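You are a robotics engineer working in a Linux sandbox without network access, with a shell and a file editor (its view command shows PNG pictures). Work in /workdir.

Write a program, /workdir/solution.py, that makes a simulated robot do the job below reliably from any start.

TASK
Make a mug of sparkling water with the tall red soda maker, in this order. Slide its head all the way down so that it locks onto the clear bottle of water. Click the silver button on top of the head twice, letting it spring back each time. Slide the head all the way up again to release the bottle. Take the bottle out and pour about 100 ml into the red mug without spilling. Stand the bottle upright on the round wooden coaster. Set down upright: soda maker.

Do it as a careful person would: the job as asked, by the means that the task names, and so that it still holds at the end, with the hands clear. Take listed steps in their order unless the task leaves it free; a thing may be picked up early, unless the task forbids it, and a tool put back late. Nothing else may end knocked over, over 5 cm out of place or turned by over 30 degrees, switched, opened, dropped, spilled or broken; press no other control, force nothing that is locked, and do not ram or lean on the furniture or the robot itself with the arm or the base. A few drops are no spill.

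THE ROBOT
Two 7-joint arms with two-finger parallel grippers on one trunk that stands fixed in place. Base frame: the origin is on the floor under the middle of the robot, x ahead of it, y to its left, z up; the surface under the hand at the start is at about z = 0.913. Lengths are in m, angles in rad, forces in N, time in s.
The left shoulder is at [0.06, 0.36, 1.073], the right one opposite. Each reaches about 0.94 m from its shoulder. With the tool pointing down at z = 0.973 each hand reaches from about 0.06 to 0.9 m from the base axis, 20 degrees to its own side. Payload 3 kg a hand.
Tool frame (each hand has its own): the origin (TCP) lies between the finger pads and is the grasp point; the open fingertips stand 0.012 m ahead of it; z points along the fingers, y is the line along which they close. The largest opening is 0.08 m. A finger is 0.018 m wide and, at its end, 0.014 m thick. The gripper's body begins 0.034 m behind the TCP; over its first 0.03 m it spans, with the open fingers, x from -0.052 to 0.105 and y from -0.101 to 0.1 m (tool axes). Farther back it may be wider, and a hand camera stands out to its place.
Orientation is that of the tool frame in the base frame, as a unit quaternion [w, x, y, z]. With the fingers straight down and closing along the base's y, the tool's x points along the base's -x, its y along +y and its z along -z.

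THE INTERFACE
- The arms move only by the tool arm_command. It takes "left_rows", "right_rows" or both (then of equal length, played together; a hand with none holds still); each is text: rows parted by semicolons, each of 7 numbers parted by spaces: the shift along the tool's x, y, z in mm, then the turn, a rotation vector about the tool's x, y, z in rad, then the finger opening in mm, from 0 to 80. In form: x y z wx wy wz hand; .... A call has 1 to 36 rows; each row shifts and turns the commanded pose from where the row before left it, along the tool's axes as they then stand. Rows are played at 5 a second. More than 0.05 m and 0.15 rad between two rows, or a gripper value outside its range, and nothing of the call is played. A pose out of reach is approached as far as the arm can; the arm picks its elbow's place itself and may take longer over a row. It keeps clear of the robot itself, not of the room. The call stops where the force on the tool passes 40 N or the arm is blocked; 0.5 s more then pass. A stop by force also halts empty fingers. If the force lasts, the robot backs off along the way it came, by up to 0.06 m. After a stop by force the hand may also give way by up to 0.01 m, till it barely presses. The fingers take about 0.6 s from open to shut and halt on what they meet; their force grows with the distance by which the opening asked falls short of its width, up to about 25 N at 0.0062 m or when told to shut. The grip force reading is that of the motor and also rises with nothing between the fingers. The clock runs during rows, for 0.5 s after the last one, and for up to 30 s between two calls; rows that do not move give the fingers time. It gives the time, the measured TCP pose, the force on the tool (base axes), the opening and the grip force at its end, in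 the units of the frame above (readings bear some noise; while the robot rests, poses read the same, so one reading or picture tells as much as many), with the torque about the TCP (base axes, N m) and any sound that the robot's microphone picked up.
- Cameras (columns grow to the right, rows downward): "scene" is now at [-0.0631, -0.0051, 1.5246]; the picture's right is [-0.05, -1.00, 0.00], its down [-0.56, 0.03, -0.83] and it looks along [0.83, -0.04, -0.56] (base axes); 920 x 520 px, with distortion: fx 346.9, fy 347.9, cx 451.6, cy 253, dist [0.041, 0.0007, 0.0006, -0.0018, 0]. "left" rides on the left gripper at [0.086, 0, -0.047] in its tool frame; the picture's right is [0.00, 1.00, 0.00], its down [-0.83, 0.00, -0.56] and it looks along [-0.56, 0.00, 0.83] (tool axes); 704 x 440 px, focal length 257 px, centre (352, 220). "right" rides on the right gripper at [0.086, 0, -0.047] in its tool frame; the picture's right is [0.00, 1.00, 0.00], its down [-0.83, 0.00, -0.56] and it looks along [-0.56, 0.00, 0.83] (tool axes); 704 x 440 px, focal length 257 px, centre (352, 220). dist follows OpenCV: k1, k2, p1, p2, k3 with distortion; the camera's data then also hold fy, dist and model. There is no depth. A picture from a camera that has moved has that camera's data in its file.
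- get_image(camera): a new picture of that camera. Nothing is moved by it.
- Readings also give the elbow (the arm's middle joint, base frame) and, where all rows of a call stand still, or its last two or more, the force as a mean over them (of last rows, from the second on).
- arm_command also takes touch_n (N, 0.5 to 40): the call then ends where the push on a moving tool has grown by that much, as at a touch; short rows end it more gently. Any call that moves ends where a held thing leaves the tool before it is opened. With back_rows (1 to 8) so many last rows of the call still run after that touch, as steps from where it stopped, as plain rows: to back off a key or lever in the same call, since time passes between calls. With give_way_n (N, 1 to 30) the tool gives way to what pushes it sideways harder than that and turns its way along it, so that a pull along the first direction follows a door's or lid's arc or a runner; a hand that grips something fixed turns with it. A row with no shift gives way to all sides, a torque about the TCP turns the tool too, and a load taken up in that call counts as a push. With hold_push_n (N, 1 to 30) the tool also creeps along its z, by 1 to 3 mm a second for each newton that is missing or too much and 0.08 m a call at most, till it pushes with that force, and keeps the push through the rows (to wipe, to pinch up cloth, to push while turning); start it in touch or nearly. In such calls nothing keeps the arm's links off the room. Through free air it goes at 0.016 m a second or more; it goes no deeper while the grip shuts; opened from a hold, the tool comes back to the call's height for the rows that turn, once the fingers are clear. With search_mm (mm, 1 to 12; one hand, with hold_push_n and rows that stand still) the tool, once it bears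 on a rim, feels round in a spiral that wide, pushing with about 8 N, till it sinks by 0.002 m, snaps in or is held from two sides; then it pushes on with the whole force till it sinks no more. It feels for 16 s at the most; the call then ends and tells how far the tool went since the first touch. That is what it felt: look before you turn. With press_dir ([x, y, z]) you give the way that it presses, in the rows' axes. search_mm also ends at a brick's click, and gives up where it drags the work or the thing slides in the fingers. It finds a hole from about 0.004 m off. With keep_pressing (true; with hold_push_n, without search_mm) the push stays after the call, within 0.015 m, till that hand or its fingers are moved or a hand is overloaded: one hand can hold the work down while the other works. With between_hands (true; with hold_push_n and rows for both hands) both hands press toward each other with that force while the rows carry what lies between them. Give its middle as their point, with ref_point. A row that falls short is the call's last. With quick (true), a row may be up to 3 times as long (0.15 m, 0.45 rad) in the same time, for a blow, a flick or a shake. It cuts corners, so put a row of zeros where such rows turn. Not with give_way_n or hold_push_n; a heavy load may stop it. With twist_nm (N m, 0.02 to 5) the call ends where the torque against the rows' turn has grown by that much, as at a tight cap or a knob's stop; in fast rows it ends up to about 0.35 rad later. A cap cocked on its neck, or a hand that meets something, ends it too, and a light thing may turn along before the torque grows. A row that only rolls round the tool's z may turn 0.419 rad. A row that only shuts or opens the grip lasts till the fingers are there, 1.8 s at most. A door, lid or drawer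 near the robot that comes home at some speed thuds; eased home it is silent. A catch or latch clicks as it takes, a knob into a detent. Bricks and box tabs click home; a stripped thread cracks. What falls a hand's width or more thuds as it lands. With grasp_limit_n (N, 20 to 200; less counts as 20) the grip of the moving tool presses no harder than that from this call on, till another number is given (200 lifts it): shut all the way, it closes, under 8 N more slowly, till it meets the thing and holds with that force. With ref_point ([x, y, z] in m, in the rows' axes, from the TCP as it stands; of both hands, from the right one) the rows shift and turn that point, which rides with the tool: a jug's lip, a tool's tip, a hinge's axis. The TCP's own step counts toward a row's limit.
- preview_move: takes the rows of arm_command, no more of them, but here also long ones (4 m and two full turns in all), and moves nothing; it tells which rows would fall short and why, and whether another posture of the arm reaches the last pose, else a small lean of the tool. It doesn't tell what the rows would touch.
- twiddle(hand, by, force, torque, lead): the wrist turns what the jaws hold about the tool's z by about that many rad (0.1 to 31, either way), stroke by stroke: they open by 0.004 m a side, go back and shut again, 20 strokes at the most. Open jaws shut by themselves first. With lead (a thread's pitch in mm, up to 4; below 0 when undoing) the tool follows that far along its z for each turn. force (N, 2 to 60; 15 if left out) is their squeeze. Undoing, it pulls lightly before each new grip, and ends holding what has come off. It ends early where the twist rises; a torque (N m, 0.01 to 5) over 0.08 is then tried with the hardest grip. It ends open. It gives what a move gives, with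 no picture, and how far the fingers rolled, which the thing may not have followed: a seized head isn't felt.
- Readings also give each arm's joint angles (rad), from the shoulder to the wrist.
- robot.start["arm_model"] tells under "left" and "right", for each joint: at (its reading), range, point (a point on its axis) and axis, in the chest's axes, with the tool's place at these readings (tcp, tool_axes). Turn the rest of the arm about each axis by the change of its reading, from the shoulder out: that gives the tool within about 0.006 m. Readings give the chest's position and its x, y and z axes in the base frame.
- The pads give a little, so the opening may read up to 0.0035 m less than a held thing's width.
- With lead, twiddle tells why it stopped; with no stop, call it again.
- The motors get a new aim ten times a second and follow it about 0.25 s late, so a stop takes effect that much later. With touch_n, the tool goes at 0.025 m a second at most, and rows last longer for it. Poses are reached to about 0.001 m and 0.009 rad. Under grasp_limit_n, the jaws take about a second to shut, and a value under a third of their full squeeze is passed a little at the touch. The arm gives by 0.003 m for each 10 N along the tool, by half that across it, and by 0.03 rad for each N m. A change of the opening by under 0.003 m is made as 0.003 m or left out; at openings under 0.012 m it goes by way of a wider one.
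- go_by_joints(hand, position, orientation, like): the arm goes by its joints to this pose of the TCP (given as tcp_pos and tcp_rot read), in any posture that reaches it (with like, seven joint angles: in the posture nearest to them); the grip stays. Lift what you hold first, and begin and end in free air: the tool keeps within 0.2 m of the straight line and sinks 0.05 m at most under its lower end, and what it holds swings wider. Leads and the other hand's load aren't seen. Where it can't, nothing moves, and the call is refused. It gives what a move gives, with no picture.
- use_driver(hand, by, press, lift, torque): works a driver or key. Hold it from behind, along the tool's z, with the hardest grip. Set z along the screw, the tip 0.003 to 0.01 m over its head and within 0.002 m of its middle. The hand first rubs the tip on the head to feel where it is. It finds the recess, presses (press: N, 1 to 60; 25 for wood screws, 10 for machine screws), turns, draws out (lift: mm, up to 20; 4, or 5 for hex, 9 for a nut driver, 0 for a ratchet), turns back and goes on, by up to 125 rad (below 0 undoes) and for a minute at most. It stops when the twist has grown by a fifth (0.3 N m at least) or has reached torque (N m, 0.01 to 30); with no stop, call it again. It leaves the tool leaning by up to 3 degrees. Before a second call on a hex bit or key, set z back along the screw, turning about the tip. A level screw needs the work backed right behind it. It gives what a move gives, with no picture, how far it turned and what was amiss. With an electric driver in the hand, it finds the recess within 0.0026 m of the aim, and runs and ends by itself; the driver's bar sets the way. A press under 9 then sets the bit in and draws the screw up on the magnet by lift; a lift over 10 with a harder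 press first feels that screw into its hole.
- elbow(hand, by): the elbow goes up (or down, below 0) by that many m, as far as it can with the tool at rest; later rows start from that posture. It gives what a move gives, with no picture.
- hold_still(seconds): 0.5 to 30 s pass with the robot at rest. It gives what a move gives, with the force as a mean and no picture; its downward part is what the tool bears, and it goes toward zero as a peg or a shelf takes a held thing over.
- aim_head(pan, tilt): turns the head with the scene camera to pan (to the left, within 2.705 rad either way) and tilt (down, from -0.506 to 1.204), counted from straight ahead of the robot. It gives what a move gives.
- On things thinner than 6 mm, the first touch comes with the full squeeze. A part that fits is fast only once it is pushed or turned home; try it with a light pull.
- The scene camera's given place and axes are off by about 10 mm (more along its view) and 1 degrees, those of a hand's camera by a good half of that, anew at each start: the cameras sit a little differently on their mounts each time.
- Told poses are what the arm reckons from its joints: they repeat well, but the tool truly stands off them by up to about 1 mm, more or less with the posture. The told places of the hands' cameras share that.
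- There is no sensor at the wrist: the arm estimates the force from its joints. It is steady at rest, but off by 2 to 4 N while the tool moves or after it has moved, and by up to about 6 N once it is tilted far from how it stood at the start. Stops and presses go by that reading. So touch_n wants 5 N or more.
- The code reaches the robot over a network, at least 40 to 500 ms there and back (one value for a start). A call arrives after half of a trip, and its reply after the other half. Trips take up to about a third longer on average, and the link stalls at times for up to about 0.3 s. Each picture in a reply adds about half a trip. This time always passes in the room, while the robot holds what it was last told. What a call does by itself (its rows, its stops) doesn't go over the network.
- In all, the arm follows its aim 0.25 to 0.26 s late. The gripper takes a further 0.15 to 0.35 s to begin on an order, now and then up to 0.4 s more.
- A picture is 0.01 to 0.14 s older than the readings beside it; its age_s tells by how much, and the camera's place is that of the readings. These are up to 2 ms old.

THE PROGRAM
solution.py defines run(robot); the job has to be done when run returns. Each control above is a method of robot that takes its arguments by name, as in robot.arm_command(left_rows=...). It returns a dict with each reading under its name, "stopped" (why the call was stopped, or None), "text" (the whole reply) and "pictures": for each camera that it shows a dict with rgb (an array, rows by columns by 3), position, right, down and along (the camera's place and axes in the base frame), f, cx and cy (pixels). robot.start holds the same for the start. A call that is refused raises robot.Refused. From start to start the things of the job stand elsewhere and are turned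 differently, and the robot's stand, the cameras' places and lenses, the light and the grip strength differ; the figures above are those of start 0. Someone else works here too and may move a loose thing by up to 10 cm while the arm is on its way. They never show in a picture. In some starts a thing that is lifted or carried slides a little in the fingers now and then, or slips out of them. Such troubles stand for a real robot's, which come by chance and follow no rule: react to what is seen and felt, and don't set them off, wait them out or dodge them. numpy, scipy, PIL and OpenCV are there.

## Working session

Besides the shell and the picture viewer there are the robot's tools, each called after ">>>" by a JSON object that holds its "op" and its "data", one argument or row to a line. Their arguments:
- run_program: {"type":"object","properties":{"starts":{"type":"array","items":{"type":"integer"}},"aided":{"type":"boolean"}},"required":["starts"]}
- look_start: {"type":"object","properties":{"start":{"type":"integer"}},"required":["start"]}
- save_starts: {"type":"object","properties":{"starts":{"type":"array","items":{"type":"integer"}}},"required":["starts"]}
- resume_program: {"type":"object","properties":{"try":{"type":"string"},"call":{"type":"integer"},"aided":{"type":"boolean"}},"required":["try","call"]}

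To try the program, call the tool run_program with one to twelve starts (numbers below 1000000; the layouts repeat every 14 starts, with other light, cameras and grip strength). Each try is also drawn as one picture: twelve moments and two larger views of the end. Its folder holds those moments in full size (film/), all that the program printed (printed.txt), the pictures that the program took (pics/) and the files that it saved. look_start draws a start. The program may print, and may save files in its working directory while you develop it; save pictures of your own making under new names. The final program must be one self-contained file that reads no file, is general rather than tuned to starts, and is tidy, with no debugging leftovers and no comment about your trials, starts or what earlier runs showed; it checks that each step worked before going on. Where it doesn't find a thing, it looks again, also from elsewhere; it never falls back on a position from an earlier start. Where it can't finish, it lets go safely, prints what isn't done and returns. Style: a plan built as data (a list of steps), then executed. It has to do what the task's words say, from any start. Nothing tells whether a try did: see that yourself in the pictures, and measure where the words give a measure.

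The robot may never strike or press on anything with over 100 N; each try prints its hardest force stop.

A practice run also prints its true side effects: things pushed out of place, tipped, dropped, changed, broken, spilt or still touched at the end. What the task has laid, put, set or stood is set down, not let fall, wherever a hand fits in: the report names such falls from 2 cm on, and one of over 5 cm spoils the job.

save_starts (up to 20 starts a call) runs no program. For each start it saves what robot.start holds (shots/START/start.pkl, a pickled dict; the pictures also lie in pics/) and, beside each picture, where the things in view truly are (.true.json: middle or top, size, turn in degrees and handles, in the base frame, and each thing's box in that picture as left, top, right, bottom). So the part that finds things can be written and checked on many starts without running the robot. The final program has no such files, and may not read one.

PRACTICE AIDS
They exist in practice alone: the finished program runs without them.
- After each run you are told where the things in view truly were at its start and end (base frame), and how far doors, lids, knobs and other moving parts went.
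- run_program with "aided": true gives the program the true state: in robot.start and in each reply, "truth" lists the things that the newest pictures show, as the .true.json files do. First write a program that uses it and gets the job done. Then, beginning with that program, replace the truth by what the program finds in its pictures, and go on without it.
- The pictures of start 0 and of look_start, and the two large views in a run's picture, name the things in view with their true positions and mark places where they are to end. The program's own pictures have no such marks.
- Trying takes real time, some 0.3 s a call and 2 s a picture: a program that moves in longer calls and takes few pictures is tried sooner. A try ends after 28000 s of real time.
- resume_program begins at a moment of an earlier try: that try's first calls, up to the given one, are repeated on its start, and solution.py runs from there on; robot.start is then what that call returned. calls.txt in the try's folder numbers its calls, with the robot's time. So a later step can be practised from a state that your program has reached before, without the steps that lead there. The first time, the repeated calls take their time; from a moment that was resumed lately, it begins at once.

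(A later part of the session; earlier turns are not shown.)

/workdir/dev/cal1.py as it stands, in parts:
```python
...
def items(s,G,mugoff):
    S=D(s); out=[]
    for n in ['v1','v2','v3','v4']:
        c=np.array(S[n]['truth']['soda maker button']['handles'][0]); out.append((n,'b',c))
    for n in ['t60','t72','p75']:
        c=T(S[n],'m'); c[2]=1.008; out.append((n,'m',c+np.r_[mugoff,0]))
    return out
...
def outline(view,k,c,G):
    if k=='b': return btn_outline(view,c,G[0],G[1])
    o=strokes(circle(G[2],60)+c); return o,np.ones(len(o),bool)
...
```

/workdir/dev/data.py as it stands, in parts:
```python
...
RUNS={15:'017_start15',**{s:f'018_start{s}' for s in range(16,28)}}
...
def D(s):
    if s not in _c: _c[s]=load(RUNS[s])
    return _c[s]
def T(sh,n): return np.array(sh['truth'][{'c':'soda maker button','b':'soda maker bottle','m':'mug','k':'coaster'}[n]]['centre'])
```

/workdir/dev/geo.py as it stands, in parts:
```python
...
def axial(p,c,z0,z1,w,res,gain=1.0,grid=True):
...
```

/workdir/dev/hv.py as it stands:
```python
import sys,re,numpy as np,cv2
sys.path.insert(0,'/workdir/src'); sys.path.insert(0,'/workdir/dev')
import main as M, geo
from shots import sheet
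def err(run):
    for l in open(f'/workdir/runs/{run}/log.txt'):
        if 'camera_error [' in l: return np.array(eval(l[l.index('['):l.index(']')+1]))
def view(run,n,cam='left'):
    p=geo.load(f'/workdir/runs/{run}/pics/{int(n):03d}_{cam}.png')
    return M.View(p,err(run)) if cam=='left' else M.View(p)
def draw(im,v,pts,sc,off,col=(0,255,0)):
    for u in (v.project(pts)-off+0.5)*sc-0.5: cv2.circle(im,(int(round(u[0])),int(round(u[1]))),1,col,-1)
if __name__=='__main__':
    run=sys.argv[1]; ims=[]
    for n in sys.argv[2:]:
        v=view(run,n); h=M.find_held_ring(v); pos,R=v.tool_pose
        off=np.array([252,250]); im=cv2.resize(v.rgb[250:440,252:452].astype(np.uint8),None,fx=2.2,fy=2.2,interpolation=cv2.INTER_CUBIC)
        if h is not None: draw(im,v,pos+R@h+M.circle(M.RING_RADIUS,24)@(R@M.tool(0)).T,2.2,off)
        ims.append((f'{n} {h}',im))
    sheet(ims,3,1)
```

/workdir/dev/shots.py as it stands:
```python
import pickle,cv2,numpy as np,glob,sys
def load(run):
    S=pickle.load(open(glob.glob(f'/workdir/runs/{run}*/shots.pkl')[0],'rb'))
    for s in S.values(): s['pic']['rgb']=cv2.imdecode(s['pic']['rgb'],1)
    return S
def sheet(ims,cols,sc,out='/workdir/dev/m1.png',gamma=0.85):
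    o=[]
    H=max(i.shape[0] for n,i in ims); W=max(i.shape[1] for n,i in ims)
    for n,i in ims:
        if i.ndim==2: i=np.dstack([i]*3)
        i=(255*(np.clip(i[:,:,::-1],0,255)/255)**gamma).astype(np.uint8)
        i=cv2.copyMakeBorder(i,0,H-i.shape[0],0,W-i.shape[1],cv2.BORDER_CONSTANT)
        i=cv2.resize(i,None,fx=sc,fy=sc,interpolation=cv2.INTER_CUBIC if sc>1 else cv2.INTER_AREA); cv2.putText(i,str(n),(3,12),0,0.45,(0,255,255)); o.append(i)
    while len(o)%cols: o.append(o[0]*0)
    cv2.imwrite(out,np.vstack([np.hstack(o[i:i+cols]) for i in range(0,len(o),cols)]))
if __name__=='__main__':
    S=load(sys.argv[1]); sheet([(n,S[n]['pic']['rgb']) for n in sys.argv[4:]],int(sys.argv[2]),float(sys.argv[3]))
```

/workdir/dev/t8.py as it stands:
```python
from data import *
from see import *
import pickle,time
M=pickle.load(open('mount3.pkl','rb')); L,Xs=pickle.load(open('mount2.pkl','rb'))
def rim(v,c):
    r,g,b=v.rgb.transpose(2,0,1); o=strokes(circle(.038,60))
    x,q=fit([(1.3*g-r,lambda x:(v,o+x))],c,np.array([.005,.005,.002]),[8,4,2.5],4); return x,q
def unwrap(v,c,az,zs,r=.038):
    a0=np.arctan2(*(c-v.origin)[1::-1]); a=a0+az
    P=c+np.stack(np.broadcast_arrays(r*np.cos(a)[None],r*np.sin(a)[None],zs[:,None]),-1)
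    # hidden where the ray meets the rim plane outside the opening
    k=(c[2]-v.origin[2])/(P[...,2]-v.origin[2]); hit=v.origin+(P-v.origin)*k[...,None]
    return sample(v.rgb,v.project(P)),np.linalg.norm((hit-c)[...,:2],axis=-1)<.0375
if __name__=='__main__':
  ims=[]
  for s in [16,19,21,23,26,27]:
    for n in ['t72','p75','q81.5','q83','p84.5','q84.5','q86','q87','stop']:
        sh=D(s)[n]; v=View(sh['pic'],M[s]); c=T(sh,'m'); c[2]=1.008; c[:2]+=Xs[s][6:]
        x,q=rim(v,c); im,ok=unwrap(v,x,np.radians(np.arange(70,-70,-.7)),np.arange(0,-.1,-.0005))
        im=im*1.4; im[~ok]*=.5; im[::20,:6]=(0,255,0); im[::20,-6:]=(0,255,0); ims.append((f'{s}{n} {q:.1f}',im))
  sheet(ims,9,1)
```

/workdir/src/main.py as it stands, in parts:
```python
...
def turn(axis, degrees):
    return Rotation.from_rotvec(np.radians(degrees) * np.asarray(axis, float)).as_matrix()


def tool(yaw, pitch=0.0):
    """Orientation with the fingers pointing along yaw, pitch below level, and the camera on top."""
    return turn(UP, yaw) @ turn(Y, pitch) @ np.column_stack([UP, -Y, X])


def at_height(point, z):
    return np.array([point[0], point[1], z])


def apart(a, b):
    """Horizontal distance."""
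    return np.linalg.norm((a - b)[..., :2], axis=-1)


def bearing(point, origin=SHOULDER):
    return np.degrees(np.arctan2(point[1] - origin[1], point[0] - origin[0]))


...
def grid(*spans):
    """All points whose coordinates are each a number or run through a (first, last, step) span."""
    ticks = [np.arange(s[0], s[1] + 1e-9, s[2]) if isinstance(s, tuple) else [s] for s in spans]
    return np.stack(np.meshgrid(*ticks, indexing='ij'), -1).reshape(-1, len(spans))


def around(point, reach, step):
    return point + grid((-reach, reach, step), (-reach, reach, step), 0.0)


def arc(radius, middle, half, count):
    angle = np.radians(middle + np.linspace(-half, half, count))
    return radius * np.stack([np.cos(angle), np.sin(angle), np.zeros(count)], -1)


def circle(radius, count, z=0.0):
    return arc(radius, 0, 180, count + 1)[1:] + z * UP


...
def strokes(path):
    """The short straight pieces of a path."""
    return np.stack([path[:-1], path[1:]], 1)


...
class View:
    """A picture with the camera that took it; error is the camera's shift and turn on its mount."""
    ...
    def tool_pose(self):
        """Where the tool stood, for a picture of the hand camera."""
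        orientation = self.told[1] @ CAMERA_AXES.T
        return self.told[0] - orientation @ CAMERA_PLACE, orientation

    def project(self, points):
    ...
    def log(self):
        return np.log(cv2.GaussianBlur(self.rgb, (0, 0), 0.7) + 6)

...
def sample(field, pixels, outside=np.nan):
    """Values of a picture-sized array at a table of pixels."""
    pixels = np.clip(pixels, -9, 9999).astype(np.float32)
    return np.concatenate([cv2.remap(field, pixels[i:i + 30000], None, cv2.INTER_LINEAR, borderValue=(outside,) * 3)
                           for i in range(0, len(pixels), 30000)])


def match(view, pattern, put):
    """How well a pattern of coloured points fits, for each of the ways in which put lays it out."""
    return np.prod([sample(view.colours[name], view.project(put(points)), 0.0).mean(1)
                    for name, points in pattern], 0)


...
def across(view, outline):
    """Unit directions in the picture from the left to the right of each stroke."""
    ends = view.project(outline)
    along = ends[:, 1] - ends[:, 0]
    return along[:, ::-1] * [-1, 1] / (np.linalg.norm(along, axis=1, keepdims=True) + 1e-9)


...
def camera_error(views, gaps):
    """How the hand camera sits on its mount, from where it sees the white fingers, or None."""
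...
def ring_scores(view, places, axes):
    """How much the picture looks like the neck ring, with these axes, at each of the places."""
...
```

View /workdir/dev/m1.png

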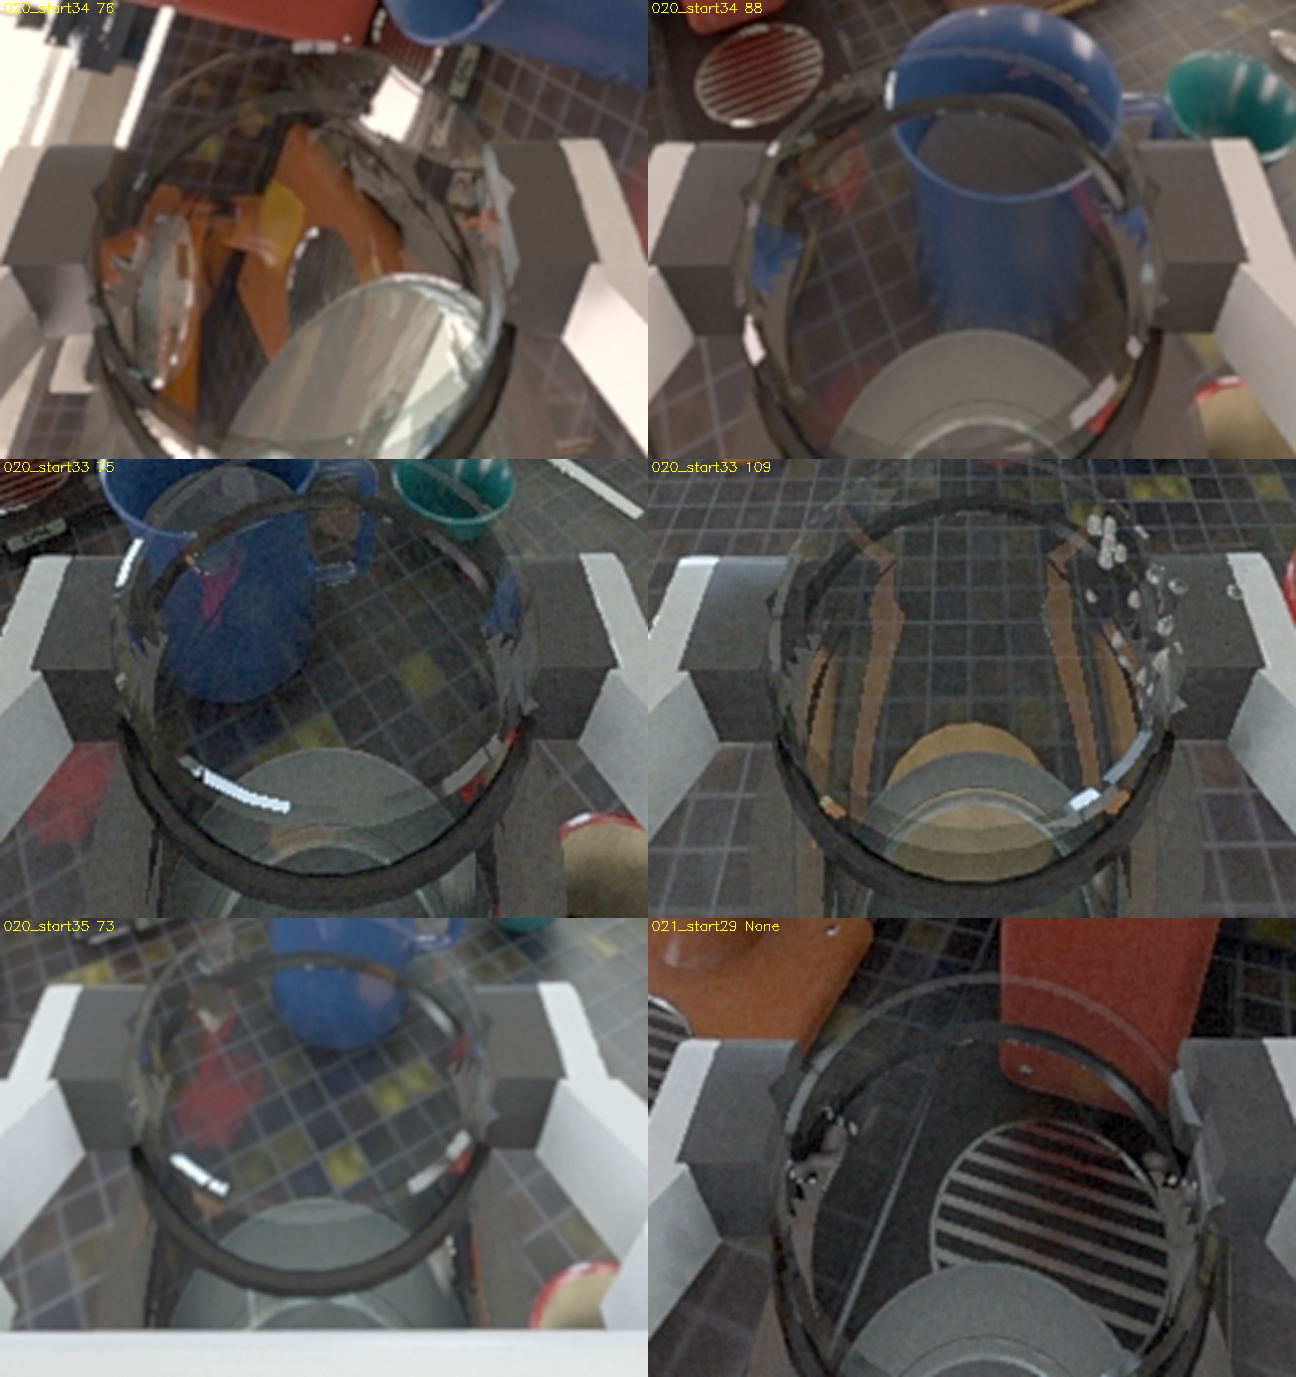

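```bash
cd /workdir/dev; cat > hv3.py <<'EOF'
from hv import *
import glob,os,pickle
def looks(run):
    "left pictures after the start, each with the finder lines that followed it"
    fs=sorted(glob.glob(f'/workdir/runs/{run}/pics/*_left.png'))[1:]
    return [int(os.path.basename(f)[:3]) for f in fs]
def held(run):
    # pictures whose tool pose matches a log line with a holding gap
    P=[]
    for l in open(f'/workdir/runs/{run}/log.txt'):
        m=re.match(r'([\d.]+) (\S+) (\[.*?\]) F \[.*?\] ([\d.]+)',l)
        if m: P.append((np.array(eval(m[3])),float(m[4]),m[2]))
    out=[];k=0
    for n in looks(run):
        v=view(run,n); p=v.tool_pose[0]
        for j in range(k,len(P)):
            if np.linalg.norm(P[j][0]-p)<0.0006: k=j;break
        else: continue
        if 0.045<P[k][1]<0.053: out.append((n,P[k][1],P[k][2].split('>')[-1]))
    return out
if __name__=='__main__':
  for run in ['019_start16']+[f'020_start{s}' for s in (31,33,34,35,36,37,38,39)]:
    o=[]
    for n,gap,who in held(run):
        v=view(run,n); pos,R=v.tool_pose
        holds=M.GRIP+M.grid((-0.018,0.003,0.001),0.0,(-0.008,0.016,0.001))
        sc=np.max([M.ring_scores(v,pos+holds@R.T,R@M.turn(M.Y,p)@M.turn(M.UP,s)@M.tool(0)) for p in (-3,0,3,6) for s in (-5,0)],0)
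        near=np.linalg.norm(holds-M.GRIP,axis=1)<0.0025
        b=(holds[sc.argmax()]-M.GRIP)*1000
        far=np.linalg.norm(holds-holds[sc.argmax()],axis=1)>0.0055
        o.append('%d:%.0f,%.0f %.2f/%.2f/%.2f'%(n,b[0],b[2],sc.max(),sc[near].max(),sc[far].max()))
    print(run,'f=%.0f'%v.focal[0],' | '.join(o))
EOF
python hv3.py
```

```text
019_start16 f=257 74:0,0 0.46/0.46/0.28 | 76:0,0 0.58/0.58/0.38 | 83:0,0 0.53/0.53/0.41 | 87:0,0 0.53/0.53/0.41 | 91:-2,1 0.55/0.55/0.35 | 94:-2,1 0.60/0.60/0.35 | 98:-2,1 0.59/0.59/0.38 | 113:0,0 0.52/0.52/0.36
020_start31 f=257 74:0,0 0.39/0.39/0.29 | 76:0,0 0.47/0.47/0.32 | 92:0,-1 0.44/0.44/0.33 | 99:0,-1 0.48/0.48/0.36 | 108:1,1 0.41/0.41/0.32 | 114:-4,4 0.42/0.39/0.39
020_start33 f=257 75:-1,1 0.48/0.48/0.32 | 81:0,0 0.57/0.57/0.42 | 89:-1,1 0.54/0.54/0.43 | 93:-1,1 0.57/0.57/0.43 | 96:-1,1 0.58/0.58/0.46 | 100:-1,1 0.59/0.59/0.46 | 130:1,-1 0.49/0.49/0.32
020_start34 f=257 73:-1,-1 0.36/0.36/0.24 | 81:-5,-1 0.34/0.34/0.26 | 88:-5,-1 0.36/0.29/0.27 | 107:-1,-1 0.37/0.37/0.25 | 126:2,-1 0.43/0.43/0.34 | 138:-2,0 0.48/0.48/0.34 | 145:-10,7 0.41/0.22/0.35
020_start35 f=257 81:-11,0 0.33/0.23/0.33 | 92:1,0 0.43/0.43/0.37 | 101:0,1 0.48/0.48/0.44 | 104:0,1 0.49/0.49/0.43 | 115:0,1 0.49/0.49/0.42 | 129:-14,3 0.44/0.32/0.42
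020_start36 f=257 123:-1,1 0.45/0.45/0.33 | 129:-5,5 0.41/0.36/0.38
020_start37 f=257 82:2,-1 0.53/0.53/0.43 | 86:2,-1 0.53/0.53/0.43 | 90:2,-1 0.55/0.55/0.43 | 93:2,-1 0.58/0.58/0.46 | 97:2,-1 0.58/0.58/0.46 | 106:2,-1 0.49/0.49/0.32
020_start38 f=257 73:-3,1 0.51/0.51/0.32 | 75:-3,1 0.55/0.55/0.45 | 82:0,0 0.52/0.52/0.42 | 86:0,0 0.55/0.55/0.44 | 90:0,0 0.56/0.56/0.45 | 93:-3,1 0.56/0.56/0.50 | 97:-3,1 0.57/0.56/0.49 | 112:-2,1 0.55/0.55/0.35
020_start39 f=257 82:-1,0 0.41/0.41/0.28 | 95:-2,0 0.43/0.43/0.30 | 114:-1,0 0.40/0.40/0.31 | 120:0,0 0.43/0.43/0.28
```

```bash
cd /workdir/runs; for s in 31 33 34 35 36 37 38 39; do echo -n "$s: "; awk '/take_bottle>pick_up>grip/{c++} c>=2' 020_start$s/log.txt | python -c "
import sys,re
last=None
for l in sys.stdin:
    m=re.match(r'([\d.]+) (\S+) (\[.*?\]) F \[.*?\] ([\d.]+)',l)
    if m and m[4]!=last: print(m[2].split('>')[-1][:8]+'='+str(round(float(m[4])*1000,1)),end=' '); last=m[4]
    if 'find_held_ring' in l and '[' in l:
        x=eval(l[l.index('['):l.index(']')+1]); print('%.0f'%(x[0]*1000+3.5),end=' ')
print()"; done; grep -A12 "find_coaster" 020_start35/log.txt | head -14 | cut -c1-120
```

```text
31: grip=49.6 1 0 0 0 -1 0 0 0 stand_on=49.4 0 grip=80.0 
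33: grip=49.5 -1 1 0 0 -1 -1 -1 -3 grip=79.9 grip=49.8 grip=79.9 
34: grip=49.4 -1 -12 -2 -13 pour=49.5 pour=49.7 -5 grip=79.6 grip=50.1 1 fill_mug=49.9 2 3 1 dose=50.1 1 2 dose=49.9 2 pour=49.4 -2 grip=80.0 
35: grip=49.4 -8 grip=80.2 grip=49.4 1 1 -1 0 0 0 0 -8 grip=80.2 
36: grip=49.5 -1 0 -1 0 -1 -1 2 2 grip=80.1 
37: grip=49.9 2 fill_mug=49.8 2 2 2 2 2 2 2 grip=79.8 
38: grip=49.3 -3 -3 -1 0 0 0 -2 -1 grip=80.0 
39: grip=49.5 -1 -2 -2 dose=49.1 -2 -2 -1 -2 -2 grip=80.0 
    find_coaster [0.3327, 0.1462, 0.919] 0.0s 
168.6 stand_on_coaster>set_down [0.3296, 0.1407, 1.2458] F [2.0, -6.0, -1.0] 0.0494 
170.3 stand_on_coaster>set_down [0.3299, 0.1414, 1.1504] F [1.0, -6.0, 0.0] 0.0494 
173.0 stand_on_coaster>set_down>touch [0.3297, 0.1411, 1.1369] F [1.0, -5.0, 0.0] 0.0494 ['stopped in row 10 (left hand)
174.3 stand_on_coaster>set_down>grip [0.3297, 0.141, 1.137] F [0.0, -5.0, 4.0] 0.0802 
    find_standing_ring [0.3332, 0.1457, 1.1238] 0.3s 
176.7 stand_on_coaster [0.2594, 0.0711, 1.1274] F [1.0, -5.0, 4.0] 0.0802 
    find_coaster [0.3328, 0.1473, 0.919] 0.0s 
179.3 finish>withdraw [0.2603, 0.0716, 1.3289] F [1.0, -6.0, 4.0] 0.0802 
181.9 finish>stand_aside [0.4495, 0.3594, 1.4193] F [1.0, -5.0, 3.0] 0.0802 
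183.2 finish>stand_aside [0.4993, 0.3606, 1.3799] F [1.0, -4.0, 4.0] 0.0802 
```

```bash
cd /workdir; ls dev runs | tr '\n' ' '; grep -il "neck\|shoulder" dev/*.py | head; cat dev/t9.py | head -30
```

```text
dev: __pycache__ build.sh cal1.py cal2.py cal3.py cal4.py crop.py data.py doses.py geo.py hv.py hv2.py hv3.py kin.py lib.py m0.png m1.png m2.png m3.png mont.py mount1.pkl mount2.pkl mount3.pkl par.json pp.sh probe_slip.py reach.py see.py shots.py summ.py t1.py t10.py t11.py t12.py t13.py t2.py t3.py t4.py t5.py t6.py t7.py t8.py t9.py v.png v2.png z.png z.py  runs: 002_start2 003_start2 004_start2 005_start7 006_start7 007_start7 008_start7 009_start0 009_start1 009_start10 009_start11 009_start12 009_start2 009_start3 009_start4 009_start5 009_start6 009_start8 009_start9 010_start1 011_start1 012_start1 013_start1 014_start1 015_start14 015_start15 015_start16 015_start17 015_start18 015_start19 016_start15 017_start15 018_start16 018_start17 018_start18 018_start19 018_start20 018_start21 018_start22 018_start23 018_start24 018_start25 018_start26 018_start27 019_start16 020_start28 020_start29 020_start31 020_start32 020_start33 020_start34 020_start35 020_start36 020_start37 020_start38 020_start39 020_start41 021_start29 dev/t12.py
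from t8 import *
def level(v,c):
    zs=np.arange(-.02,-.1,-.0005)
    im,ok=unwrap(v,c,np.radians(np.arange(45,-45,-1.5)),zs)
    l=np.log(im+4); y=(l[...,0]+l[...,1])/2-l[...,2]
    prof=np.median(y,1); k=6
    st=np.array([prof[i-k:i].mean()-prof[i:i+k].mean() if k<=i<=len(zs)-k else 0 for i in range(len(zs))])
    return -(zs[st.argmax()]+.00025)*1000,st.max()
def bottle_level(v,c,r=.039):
    zs=np.arange(.13,.02,-.0005); az=np.radians(np.arange(35,-35,-2)); a=np.arctan2(*(c-v.origin)[1::-1])+az
    P=c+np.stack(np.broadcast_arrays(r*np.cos(a)[None],r*np.sin(a)[None],zs[:,None]),-1)
    im=sample(v.rgb,v.project(P)); g=np.median(np.log(im[...,1]+8),1); k=5
    st=np.array([g[i:i+k].mean()-g[i-k:i].mean() if k<=i<=len(zs)-k else 0 for i in range(len(zs))])
    return zs[st.argmax()]*1000,st.max(),im
if __name__=='__main__':
  ims=[]
  for s in RUNS:
    row=[]
    for n in ['p75','q81.5','p83','q83','p84.5','q84.5','p86','q86','p87','q87','stop']:
        if n not in D(s): continue
        sh=D(s)[n]; v=View(sh['pic'],M[s]); c=T(sh,'m'); c[2]=1.008; c[:2]+=Xs[s][6:]
        x,q=rim(v,c); d,st=level(v,x); row.append('%.1f(%.2f)'%(d,st))
    b=[]
    for n in ['g110','g40','b100','b40']:
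        if n not in D(s): continue
        sh=D(s)[n]; v=View(sh['pic'],M[s]); h,st,im=bottle_level(v,T(sh,'b')-.11*UP); b.append('%.1f'%h); ims.append((s,cv2.resize(im,None,fx=2,fy=1)*1.5))
    print(s,' '.join(row),'| bottle',b)
  sheet(ims,24,1)
```

```bash
cd /workdir/dev; cat > prof.py <<'EOF'
from hv import *
o=[]
for run,n,c in [('020_start33',132,(0.253,-0.021)),('020_start35',132,(0.332,0.145)),('020_start35',57,(0.78,-0.07)),('019_start16',115,(0.435,0.326))]:
    v=view(run,n); p=dict(position=v.origin,right=v.axes[:,0],down=v.axes[:,1],along=v.axes[:,2],f=v.focal[0],cx=352,cy=220,rgb=v.rgb.astype(np.uint8))
    o.append(geo.axial(p,c,1.03,1.18,0.05,0.0003,1.3))
cv2.imwrite('m1.png',np.hstack(o))
EOF
python prof.py
```

```text
(no output)
```

View /workdir/dev/m1.png

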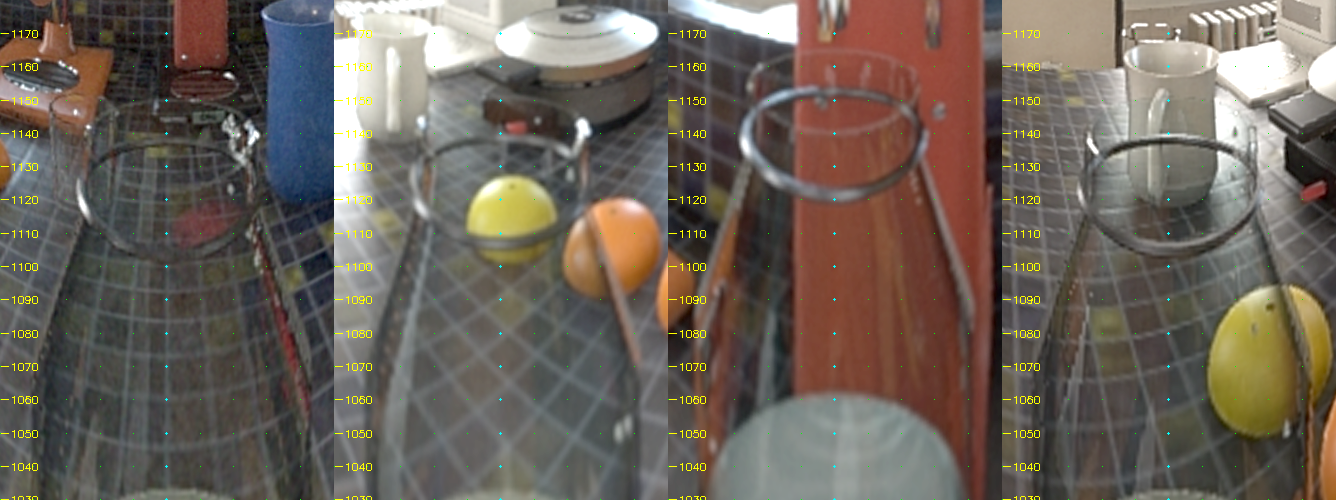

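```bash
cd /workdir/dev; cat > wide.py <<'EOF'
from hv import *
from hv3 import looks
import time
from multiprocessing import Pool
def wide(v,near):
    P=[];S=[]
    for tile in near+M.grid((-0.12,0.12,0.03),(-0.12,0.12,0.03),0.0):
        for g in (M.TABLE,M.COASTER_TOP,M.TABLE+M.SEAT_HEIGHT):
            p=M.around(M.at_height(tile,g+M.RING_HEIGHT),0.015,0.0015); P.append(p); S.append(M.ring_scores(v,p,np.eye(3)))
    return np.concatenate(P),np.concatenate(S)
def one(run):
    rings=[np.array(eval(l[l.index('['):l.index(']')+1])) for l in open(f'/workdir/runs/{run}/log.txt') if 'find_standing_ring [' in l]
    out=[]
    for n in looks(run):
        v=view(run,n); p,R=v.tool_pose
        for r in (rings[1],rings[-1]):
            d=R.T@(r-p)
            if 0.08<d[2]<0.13 and abs(d[0])<0.02 and abs(d[1])<0.01:
                t=time.time();P,S=wide(v,r); near=M.apart(P,r)<0.006; far=M.apart(P,r)>0.02
                out.append('%s %d true %.2f z%.0f false %.2f at %s %.1fs'%(run,n,S[near].max(),1000*(P[near][S[near].argmax()][2]-r[2]),S[far].max(),np.round(1000*(P[far][S[far].argmax()]-r)),time.time()-t)); break
    return out
if __name__=='__main__':
    for o in Pool(4).map(one,['019_start16']+[f'020_start{s}' for s in (29,31,32,33,34,35,36,37,38,39)]): print('\n'.join(o))
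EOF
nproc; python wide.py
```

```text
2
019_start16 57 true 0.36 z0 false 0.33 at [-111.  125.    0.] 9.9s
019_start16 115 true 0.31 z-0 false 0.31 at [ 70. -32.  -0.] 10.2s
020_start29 67 true 0.36 z0 false 0.31 at [-108.  118.    0.] 10.2s
020_start31 56 true 0.37 z0 false 0.37 at [-123.  101.    0.] 10.5s
020_start31 116 true 0.34 z1 false 0.38 at [  70. -117.   -5.] 11.0s
020_start32 57 true 0.33 z0 false 0.33 at [-114.  114.    0.] 9.9s
020_start33 60 true 0.36 z-0 false 0.32 at [-110.  118.   -0.] 9.6s
020_start33 117 true 0.17 z14 false 0.33 at [ 30. 124.  14.] 10.9s
020_start33 132 true 0.25 z0 false 0.34 at [ 27. 126.  14.] 8.6s
020_start34 58 true 0.30 z0 false 0.27 at [-114.   96.    0.] 9.8s
020_start34 147 true 0.20 z14 false 0.33 at [ 54. -12.  -6.] 10.0s
020_start35 57 true 0.30 z-0 false 0.34 at [-114.  120.   -0.] 9.3s
020_start35 132 true 0.25 z1 false 0.33 at [37.  0. 15.] 8.9s
020_start36 76 true 0.36 z0 false 0.36 at [-107.  111.    0.] 9.1s
020_start36 131 true 0.30 z0 false 0.26 at [ 112. -111.   -6.] 9.3s
020_start37 58 true 0.35 z0 false 0.28 at [-15.  75. -20.] 8.2s
020_start37 114 true 0.28 z0 false 0.38 at [-114. -117.   14.] 7.1s
020_start38 57 true 0.35 z1 false 0.32 at [-114.  123.    1.] 7.2s
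020_start38 114 true 0.37 z1 false 0.38 at [79. -9.  1.] 5.2s
020_start39 67 true 0.34 z-0 false 0.29 at [-105.  135.  -14.] 7.2s
020_start39 122 true 0.32 z-1 false 0.34 at [ 9. 70. -1.] 5.0s
```

```bash
cd /workdir/dev; cat > ringset.py <<'EOF'
"cache of labelled ring pictures: (name, picture, error, kind, true ring middle)"
from hv import *
from hv3 import looks
import pickle,os
out=[]
for run in ['019_start16']+[f'020_start{s}' for s in (29,31,32,33,34,35,36,37,38,39)]:
    rings=[np.array(eval(l[l.index('['):l.index(']')+1])) for l in open(f'/workdir/runs/{run}/log.txt') if 'find_standing_ring [' in l]
    e=err(run)
    for n in looks(run):
        p=geo.load(f'/workdir/runs/{run}/pics/{n:03d}_left.png'); v=M.View(p,e); pos,R=v.tool_pose
        for r in (rings[1],rings[-1]):
            d=R.T@(r-pos)
            if run[-2:]=='33' and n==117: r=rings[2]; d=R.T@(r-pos)
            if 0.08<d[2]<0.13 and abs(d[0])<0.02 and abs(d[1])<0.01: out.append((f'{run[-2:]}:{n}',p,e,'far',r)); break
            if -0.002<d[2]<0.025 and abs(d[0])<0.016 and abs(d[1])<0.01 and not (run[-2:]=='33' and n in(115,120)): out.append((f'{run[-2:]}:{n}',p,e,'near',r)); break
print([(o[0],o[3]) for o in out]); pickle.dump(out,open('ringset.pkl','wb'))
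EOF
python ringset.py; cat t10.py | head -50; cat data.py
```

```text
[('16:57', 'far'), ('16:60', 'near'), ('16:113', 'near'), ('16:115', 'far'), ('29:67', 'far'), ('29:69', 'near'), ('31:56', 'far'), ('31:58', 'near'), ('31:114', 'near'), ('31:116', 'far'), ('32:57', 'far'), ('32:59', 'near'), ('33:60', 'far'), ('33:62', 'near'), ('33:117', 'far'), ('33:130', 'near'), ('33:132', 'far'), ('34:58', 'far'), ('34:60', 'near'), ('34:145', 'near'), ('34:147', 'far'), ('35:57', 'far'), ('35:59', 'near'), ('35:129', 'near'), ('35:132', 'far'), ('36:76', 'far'), ('36:78', 'near'), ('36:129', 'near'), ('36:131', 'far'), ('37:58', 'far'), ('37:60', 'near'), ('37:112', 'near'), ('37:114', 'far'), ('38:57', 'far'), ('38:59', 'near'), ('38:112', 'near'), ('38:114', 'far'), ('39:67', 'far'), ('39:69', 'near'), ('39:120', 'near'), ('39:122', 'far')]
import sys; sys.path.insert(0,'/workdir/src')
from data import *
from main import *
import pickle,time
L,Xs=pickle.load(open('mount2.pkl','rb'))
f=lambda a,b:'None' if a is None else ','.join('%.0f'%v for v in (a-b)*1000)
for s in RUNS:
    S=D(s); t0=time.time(); row=[]
    e=camera_error([View(S[n]['pic']) for n in('v1','v2')],[S[n]['gap'] for n in('v1','v2')])
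    V=lambda n:View(S[n]['pic'],e)
    sc=View(S['scene']['pic']); rough={k:search(sc,*IN_SCENE[k]) for k in IN_SCENE}
    c=np.array(S['v1']['truth']['soda maker button']['handles'][0])
    b1=find_button(V('v1'),rough['soda maker'],.16); b2=find_button(V('v2'),at_height(b1,BUTTON_TOP),.02); b3=find_button(V('v3'),b2-HEAD_TRAVEL*UP,.02); b4=find_button(V('v4'),b2,.02)
    row+=['btn',f(b1,c),f(b2,c),f(b3,c-.083*UP),f(b4,c),'yaw %.1f %.1f'%(find_maker_yaw(V('v2'),b2) or 99,find_maker_yaw(V('v4'),b4) or 99)]
    m=at_height(T(S['t60'],'m'),1.008); m[:2]+=Xs[s][6:]
    m1=find_mug(V('t60'),rough['mug']); m2=follow_mug(V('t72'),m1); m3=follow_mug(V('stop'),m2)
    row+=['mug',f(m1,m),f(m3,m),'ml %.0f %.0f'%(-1 if m2 is None else water_in_mug(V('t72'),m2),-1 if m3 is None else water_in_mug(V('stop'),m3))]
    k=at_height(T(S['k2'],'k'),.919)
    row+=['cst',f(find_coaster(V('k2'),rough['coaster'],0),k)]
    if 'b100' in S: row+=[f(find_coaster(V('b100'),k,180),k)]
    row+=['ring']
    for n,r in [('g110',.02),('g15',.012),('open',.02)]:
        if n in S: tr=T(S[n],'b')+.0953*UP; row.append(f(find_standing_ring(V(n),tr+[.004,-.003,0],r),tr))
    row+=['held']+[f(find_held_ring(V(n)),GRIP) for n in('held','carry','k2')]
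    print(s,' '.join(row),round(time.time()-t0))
import sys; sys.path.insert(0,'/workdir/dev')
from shots import *
import os
np.set_printoptions(precision=4,suppress=True,linewidth=200)
RUNS={15:'017_start15',**{s:f'018_start{s}' for s in range(16,28)}}
_c={}
def D(s):
    if s not in _c: _c[s]=load(RUNS[s])
    return _c[s]
def T(sh,n): return np.array(sh['truth'][{'c':'soda maker button','b':'soda maker bottle','m':'mug','k':'coaster'}[n]]['centre'])
```

```bash
cd /workdir/dev; cat >> ringset.py <<'EOF'
from data import D,T,RUNS
for s in RUNS:
    S=D(s); e=M.camera_error([M.View(S[n]['pic']) for n in('v1','v2')],[S[n]['gap'] for n in('v1','v2')])
    for n,kind in [('g110','far'),('b100','far'),('g15','near'),('open','near'),('held','held'),('carry','held'),('t60','held'),('t72','held'),('q83','held'),('stop','held'),('k2','held')]:
        if n in S and 'soda maker bottle' in S[n]['truth']:
            b=S[n]['truth']['soda maker bottle']
            out.append((f'{s}p:{n}',S[n]['pic'],e,kind,T(S[n],'b')+(.0953*M.UP if kind!='held' else 0)))
for n in (73,76,81,83,88,107,110,112):
    out.append((f'34:{n}',geo.load(f'/workdir/runs/020_start34/pics/{n:03d}_left.png'),err('020_start34'),'held',None))
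print(len(out)); pickle.dump(out,open('ringset.pkl','wb'))
EOF
python ringset.py | tail -1
cat > r2.py <<'EOF'
import sys,pickle,time,numpy as np,cv2
sys.path.insert(0,'/workdir/src')
import main as M
from multiprocessing import Pool
SET=pickle.load(open('ringset.pkl','rb'))
def grain(v,s1,s2,eps):
    l=np.log(cv2.GaussianBlur(v.rgb,(0,0),s1)+12)
    gy,gx=np.gradient(l,axis=(0,1))
    J=cv2.GaussianBlur(np.stack([(gx*gx-gy*gy).mean(2),(2*gx*gy).mean(2),(gx*gx+gy*gy).mean(2)],-1),(0,0),s2)
    return np.ascontiguousarray(J[...,:2]/(J[...,2:]+eps**2))
def scores(v,F,places,axes,k=1.0,n=60):
    mid=places.mean(0); spokes=M.circle(M.RING_RADIUS,n)@axes.T; line=mid+spokes
    wire=np.cross(np.roll(line,-1,0)-np.roll(line,1,0),line-v.origin); wire*=M.RING_WIRE/np.linalg.norm(wire,axis=1,keepdims=True)
    px=v.project(places[:,None]+spokes); step=v.project(line+wire)-v.project(line)
    a=2*np.arctan2(step[:,1],step[:,0]); d=np.stack([np.cos(a),np.sin(a)],-1)
    e=[(M.sample(F,px+q*step,0.0)*d).sum(-1) for q in (-k,k)]
    return ((e[0]+e[1])/2).mean(1)
def one(a):
    i,par=a; name,p,e,kind,r=SET[i]; v=M.View(p,e); F=grain(v,*par[:3])
    P=[];S=[]
    for tile in r+M.grid((-0.09,0.12,0.03),(-0.12,0.12,0.03),0.0)+[0.0007,0.0004,0]:
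        for g in (M.TABLE+.003,M.TABLE+M.SEAT_HEIGHT):
            q=M.around(M.at_height(tile,g+M.RING_HEIGHT),0.014,0.002); P.append(q); S.append(scores(v,F,q,np.eye(3),par[3]))
    P=np.concatenate(P);S=np.concatenate(S); near=M.apart(P,r)<0.008; far=M.apart(P,r)>0.035
    return S[near].max(),S[far].max()
if __name__=='__main__':
    idx=[i for i,s in enumerate(SET) if s[3]=='far']
    with Pool(2) as pool:
      for par in eval(sys.argv[1]):
        t=time.time(); R=np.array(pool.map(one,[(i,par) for i in idx])); m=R[:,0]-R[:,1]
        print(par,len(idx),'true min %.2f med %.2f | false max %.2f med %.2f | margin min %.2f med %.2f'%(R[:,0].min(),np.median(R[:,0]),R[:,1].max(),np.median(R[:,1]),m.min(),np.median(m)),[SET[idx[k]][0] for k in np.argsort(m)[:3]],round(time.time()-t))
EOF
python r2.py "[(0.7,1.2,0.02,1.0),(0.7,2,0.02,0),(1.0,1.5,0.01,1.0),(0.7,1.2,0.04,1.0),(0.7,0.8,0.02,1.0)]"
```

```text
191
(0.7, 1.2, 0.02, 1.0) 46 true min 0.37 med 0.65 | false max 0.66 med 0.51 | margin min -0.21 med 0.10 ['20p:b100', '23p:b100', '19p:b100'] 8
(0.7, 2, 0.02, 0) 46 true min 0.42 med 0.68 | false max 0.66 med 0.55 | margin min -0.18 med 0.11 ['20p:b100', '19p:b100', '33:117'] 8
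(1.0, 1.5, 0.01, 1.0) 46 true min 0.36 med 0.65 | false max 0.63 med 0.54 | margin min -0.15 med 0.07 ['20p:b100', '19p:b100', '33:117'] 9
(0.7, 1.2, 0.04, 1.0) 46 true min 0.34 med 0.62 | false max 0.62 med 0.47 | margin min -0.17 med 0.11 ['20p:b100', '19p:b100', '23p:b100'] 9
(0.7, 0.8, 0.02, 1.0) 46 true min 0.38 med 0.64 | false max 0.66 med 0.50 | margin min -0.19 med 0.12 ['20p:b100', '23p:b100', '19p:b100'] 9
```

```bash
cd /workdir/dev; cat > r3.py <<'EOF'
from r2 import *
from shots import sheet
from hv import draw
ims=[]
for name,p,e,kind,r in SET:
    if name not in sys.argv[1:]: continue
    v=M.View(p,e); par=(0.7,1.2,0.02,1.0); F=grain(v,*par[:3]); P=[];S=[]
    for tile in r+M.grid((-0.09,0.12,0.03),(-0.12,0.12,0.03),0.0):
        for g in (M.TABLE+.003,M.TABLE+M.SEAT_HEIGHT):
            q=M.around(M.at_height(tile,g+M.RING_HEIGHT),0.014,0.002); P.append(q); S.append(scores(v,F,q,np.eye(3),par[3]))
    P=np.concatenate(P);S=np.concatenate(S); far=M.apart(P,r)>0.035
    im=v.rgb.astype(np.uint8).copy(); draw(im,v,r+M.circle(M.RING_RADIUS,8),1,0); draw(im,v,P[far][S[far].argmax()]+M.circle(M.RING_RADIUS,16),1,0,(255,0,255))
    ims.append((name,im))
sheet(ims,2,0.95,gamma=0.75)
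EOF
python r3.py 20p:b100 19p:b100 33:117 23p:b100 34:58 35:57
```

```text
(no output)
```

View /workdir/dev/m1.png

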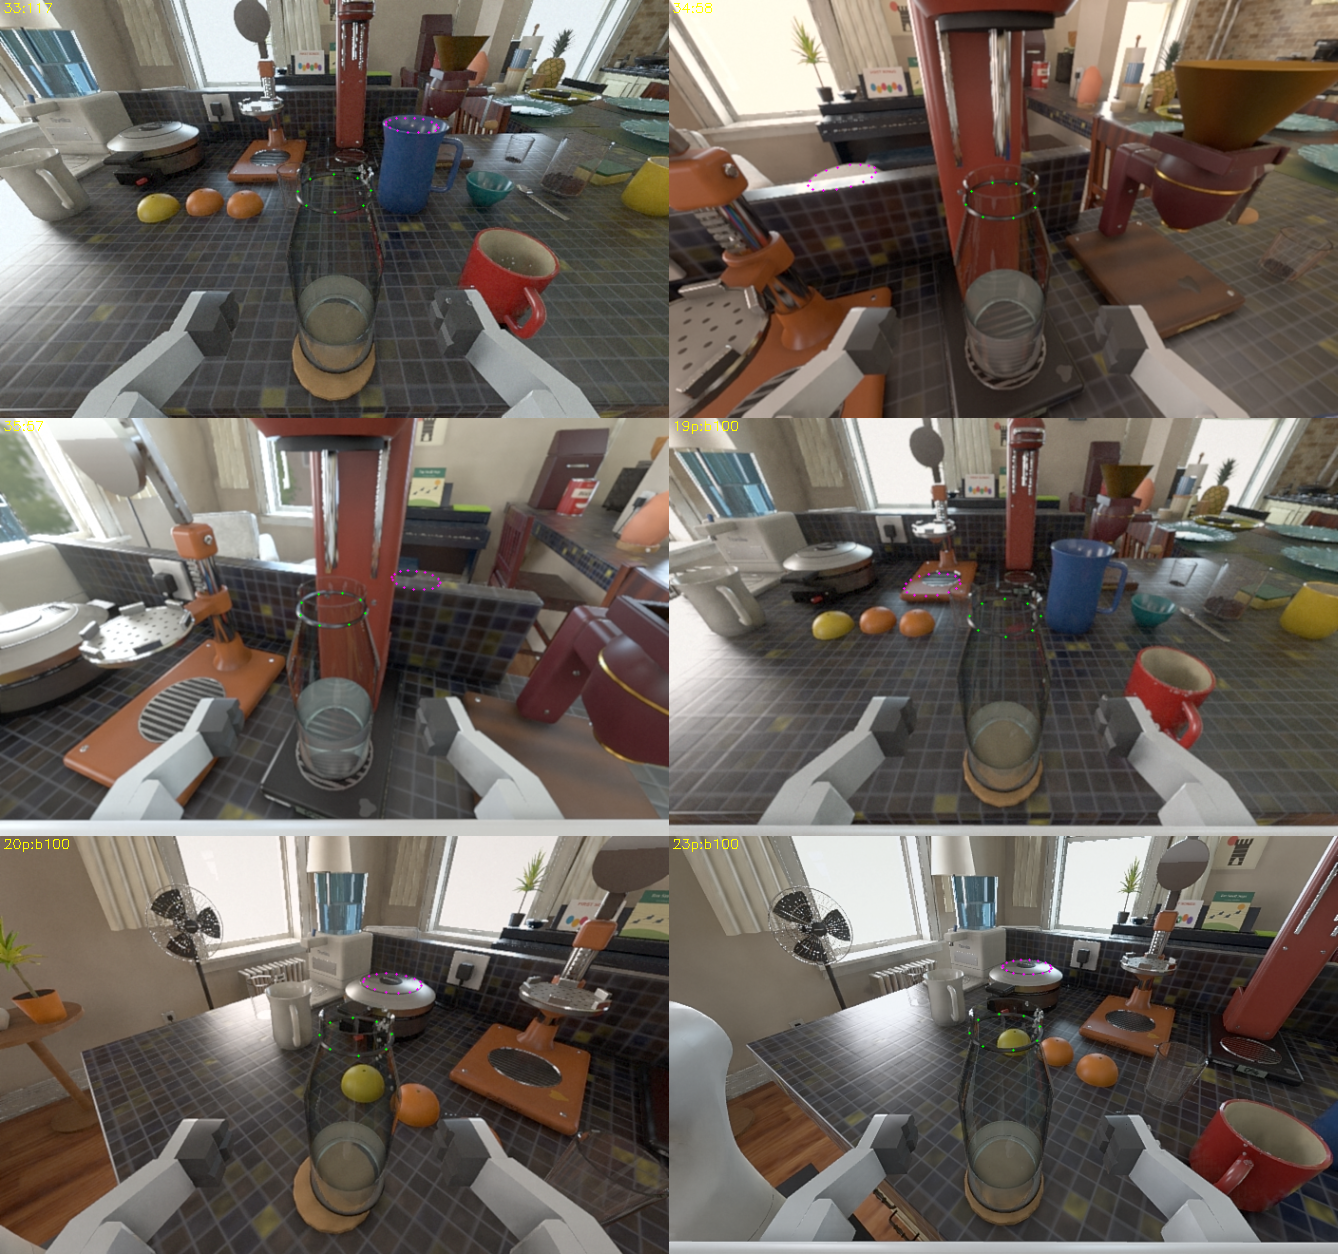

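```bash
cd /workdir/dev; cat > r4.py <<'EOF'
from r2 import *
UP=M.UP
def osc(v,F,places,outline):
    n=M.across(v,outline+places.mean(0)); a=2*np.arctan2(n[:,1],n[:,0])
    return (M.sample(F,v.project(places[:,None]+outline.mean(1)),0.0)*np.stack([np.cos(a),np.sin(a)],-1)).sum(-1).mean(1)
def parts(v,F,q):
    az=M.bearing(q.mean(0),v.origin); H=M.RING_HEIGHT
    ring=osc(v,F,q,M.strokes(M.arc(M.RING_RADIUS,0,180,41)))
    water=np.max([osc(v,F,q,M.strokes(M.arc(0.038,az,100,17))+(l-H)*UP) for l in np.arange(0.06,0.1,0.005)],0)
    base=osc(v,F,q,M.strokes(M.arc(0.039,az+180,70,13))+(0.004-H)*UP)
    z=np.linspace(0.01,0.195,16); r=np.interp(z,[0,0.148,0.2],[0.040,0.040,0.025])
    sides=np.mean([osc(v,F,q,M.strokes(r[:,None]*(M.turn(UP,az+s*100)@M.X)+(z-H)[:,None]*UP)) for s in(-1,1)],0)
    return np.stack([ring,water,base,sides],1)
def one(a):
    i,par=a; name,p,e,kind,r=SET[i]; v=M.View(p,e); F=grain(v,*par[:3])
    P=[];S=[]
    for tile in r+M.grid((-0.09,0.12,0.03),(-0.12,0.12,0.03),0.0)+[0.0007,0.0004,0]:
        for g in (M.TABLE+.003,M.TABLE+M.SEAT_HEIGHT):
            q=M.around(M.at_height(tile,g+M.RING_HEIGHT),0.014,0.002); P.append(q); S.append(parts(v,F,q))
    P=np.concatenate(P);S=np.concatenate(S); return P-r,S.astype(np.float32)
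if __name__=='__main__':
    idx=[i for i,s in enumerate(SET) if s[3]=='far']
    with Pool(2) as pool:
      for par in eval(sys.argv[1]):
        t=time.time(); O=pool.map(one,[(i,par) for i in idx]); print(par,round(time.time()-t))
        print(' parts at truth',np.round(np.percentile([S[np.linalg.norm(P,axis=1)<0.006].max(0) for P,S in O],[0,50],axis=0),2).tolist())
        for nm,f in dict(sum=lambda S:S.mean(1),rw=lambda S:S[:,:2].mean(1),rwb=lambda S:S[:,:3].mean(1),rws=lambda S:S[:,[0,1,3]].mean(1),prod=lambda S:np.clip(S,0.02,1).prod(1)**.25,prw=lambda S:np.clip(S[:,:2],0.02,1).prod(1)**.5,prwb=lambda S:np.clip(S[:,:3],0.02,1).prod(1)**(1/3),prws=lambda S:np.clip(S[:,[0,1,3]],0.02,1).prod(1)**(1/3)).items():
            R=np.array([(f(S)[M.apart(P,0)<0.008].max(),f(S)[M.apart(P,0)>0.035].max(),np.linalg.norm(P[f(S).argmax()])) for P,S in O]); m=R[:,0]-R[:,1]
            print(' ',nm,'true min %.2f med %.2f | false max %.2f med %.2f | margin min %.2f med %.2f err max %.0f'%(R[:,0].min(),np.median(R[:,0]),R[:,1].max(),np.median(R[:,1]),m.min(),np.median(m),R[:,2].max()*1000),[SET[idx[k]][0] for k in np.argsort(m)[:3]])
EOF
python r4.py "[(0.7,1.2,0.02),(0.7,1.8,0.02)]"
```

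```text
(0.7, 1.2, 0.02) 27
 parts at truth [[0.41, 0.77, 0.88, 0.68], [0.71, 0.87, 0.93, 0.75]]
  sum true min 0.70 med 0.78 | false max 0.57 med 0.42 | margin min 0.21 med 0.37 err max 6 ['32:57', '37:58', '19p:g110']
  rw true min 0.61 med 0.78 | false max 0.60 med 0.51 | margin min 0.11 med 0.26 err max 8 ['23p:b100', '20p:b100', '19p:b100']
  rwb true min 0.72 med 0.82 | false max 0.60 med 0.46 | margin min 0.23 med 0.36 err max 6 ['32:57', '37:58', '16p:b100']
  rws true min 0.63 med 0.75 | false max 0.56 med 0.46 | margin min 0.20 med 0.30 err max 9 ['37:58', '32:57', '27p:g110']
  prod true min 0.67 med 0.78 | false max 0.56 med 0.39 | margin min 0.22 med 0.38 err max 6 ['32:57', '37:58', '26p:g110']
  prw true min 0.58 med 0.78 | false max 0.59 med 0.51 | margin min 0.10 med 0.27 err max 8 ['20p:b100', '23p:b100', '33:132']
  prwb true min 0.67 med 0.81 | false max 0.59 med 0.43 | margin min 0.23 med 0.36 err max 6 ['32:57', '37:58', '26p:g110']
  prws true min 0.61 med 0.75 | false max 0.55 med 0.42 | margin min 0.21 med 0.32 err max 9 ['32:57', '37:58', '27p:g110']
(0.7, 1.8, 0.02) 24
 parts at truth [[0.36, 0.73, 0.85, 0.67], [0.68, 0.85, 0.92, 0.73]]
  sum true min 0.69 med 0.78 | false max 0.59 med 0.43 | margin min 0.19 med 0.35 err max 7 ['32:57', '37:58', '19p:g110']
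  rw true min 0.59 med 0.76 | false max 0.65 med 0.51 | margin min 0.12 med 0.22 err max 8 ['20p:b100', '23p:b100', '37:58']
  rwb true min 0.69 med 0.80 | false max 0.62 med 0.44 | margin min 0.19 med 0.35 err max 7 ['26p:g110', '32:57', '37:58']
  rws true min 0.62 med 0.74 | false max 0.60 med 0.47 | margin min 0.16 med 0.29 err max 10 ['27p:g110', '32:57', '19p:g110']
  prod true min 0.67 med 0.77 | false max 0.58 med 0.40 | margin min 0.19 med 0.37 err max 7 ['32:57', '37:58', '19p:g110']
  prw true min 0.57 med 0.76 | false max 0.64 med 0.49 | margin min 0.09 med 0.23 err max 8 ['20p:b100', '23p:b100', '33:132']
  prwb true min 0.66 med 0.80 | false max 0.61 med 0.43 | margin min 0.20 med 0.36 err max 7 ['32:57', '26p:g110', '37:58']
  prws true min 0.60 med 0.74 | false max 0.59 med 0.43 | margin min 0.16 med 0.32 err max 10 ['27p:g110', '32:57', '19p:g110']
```

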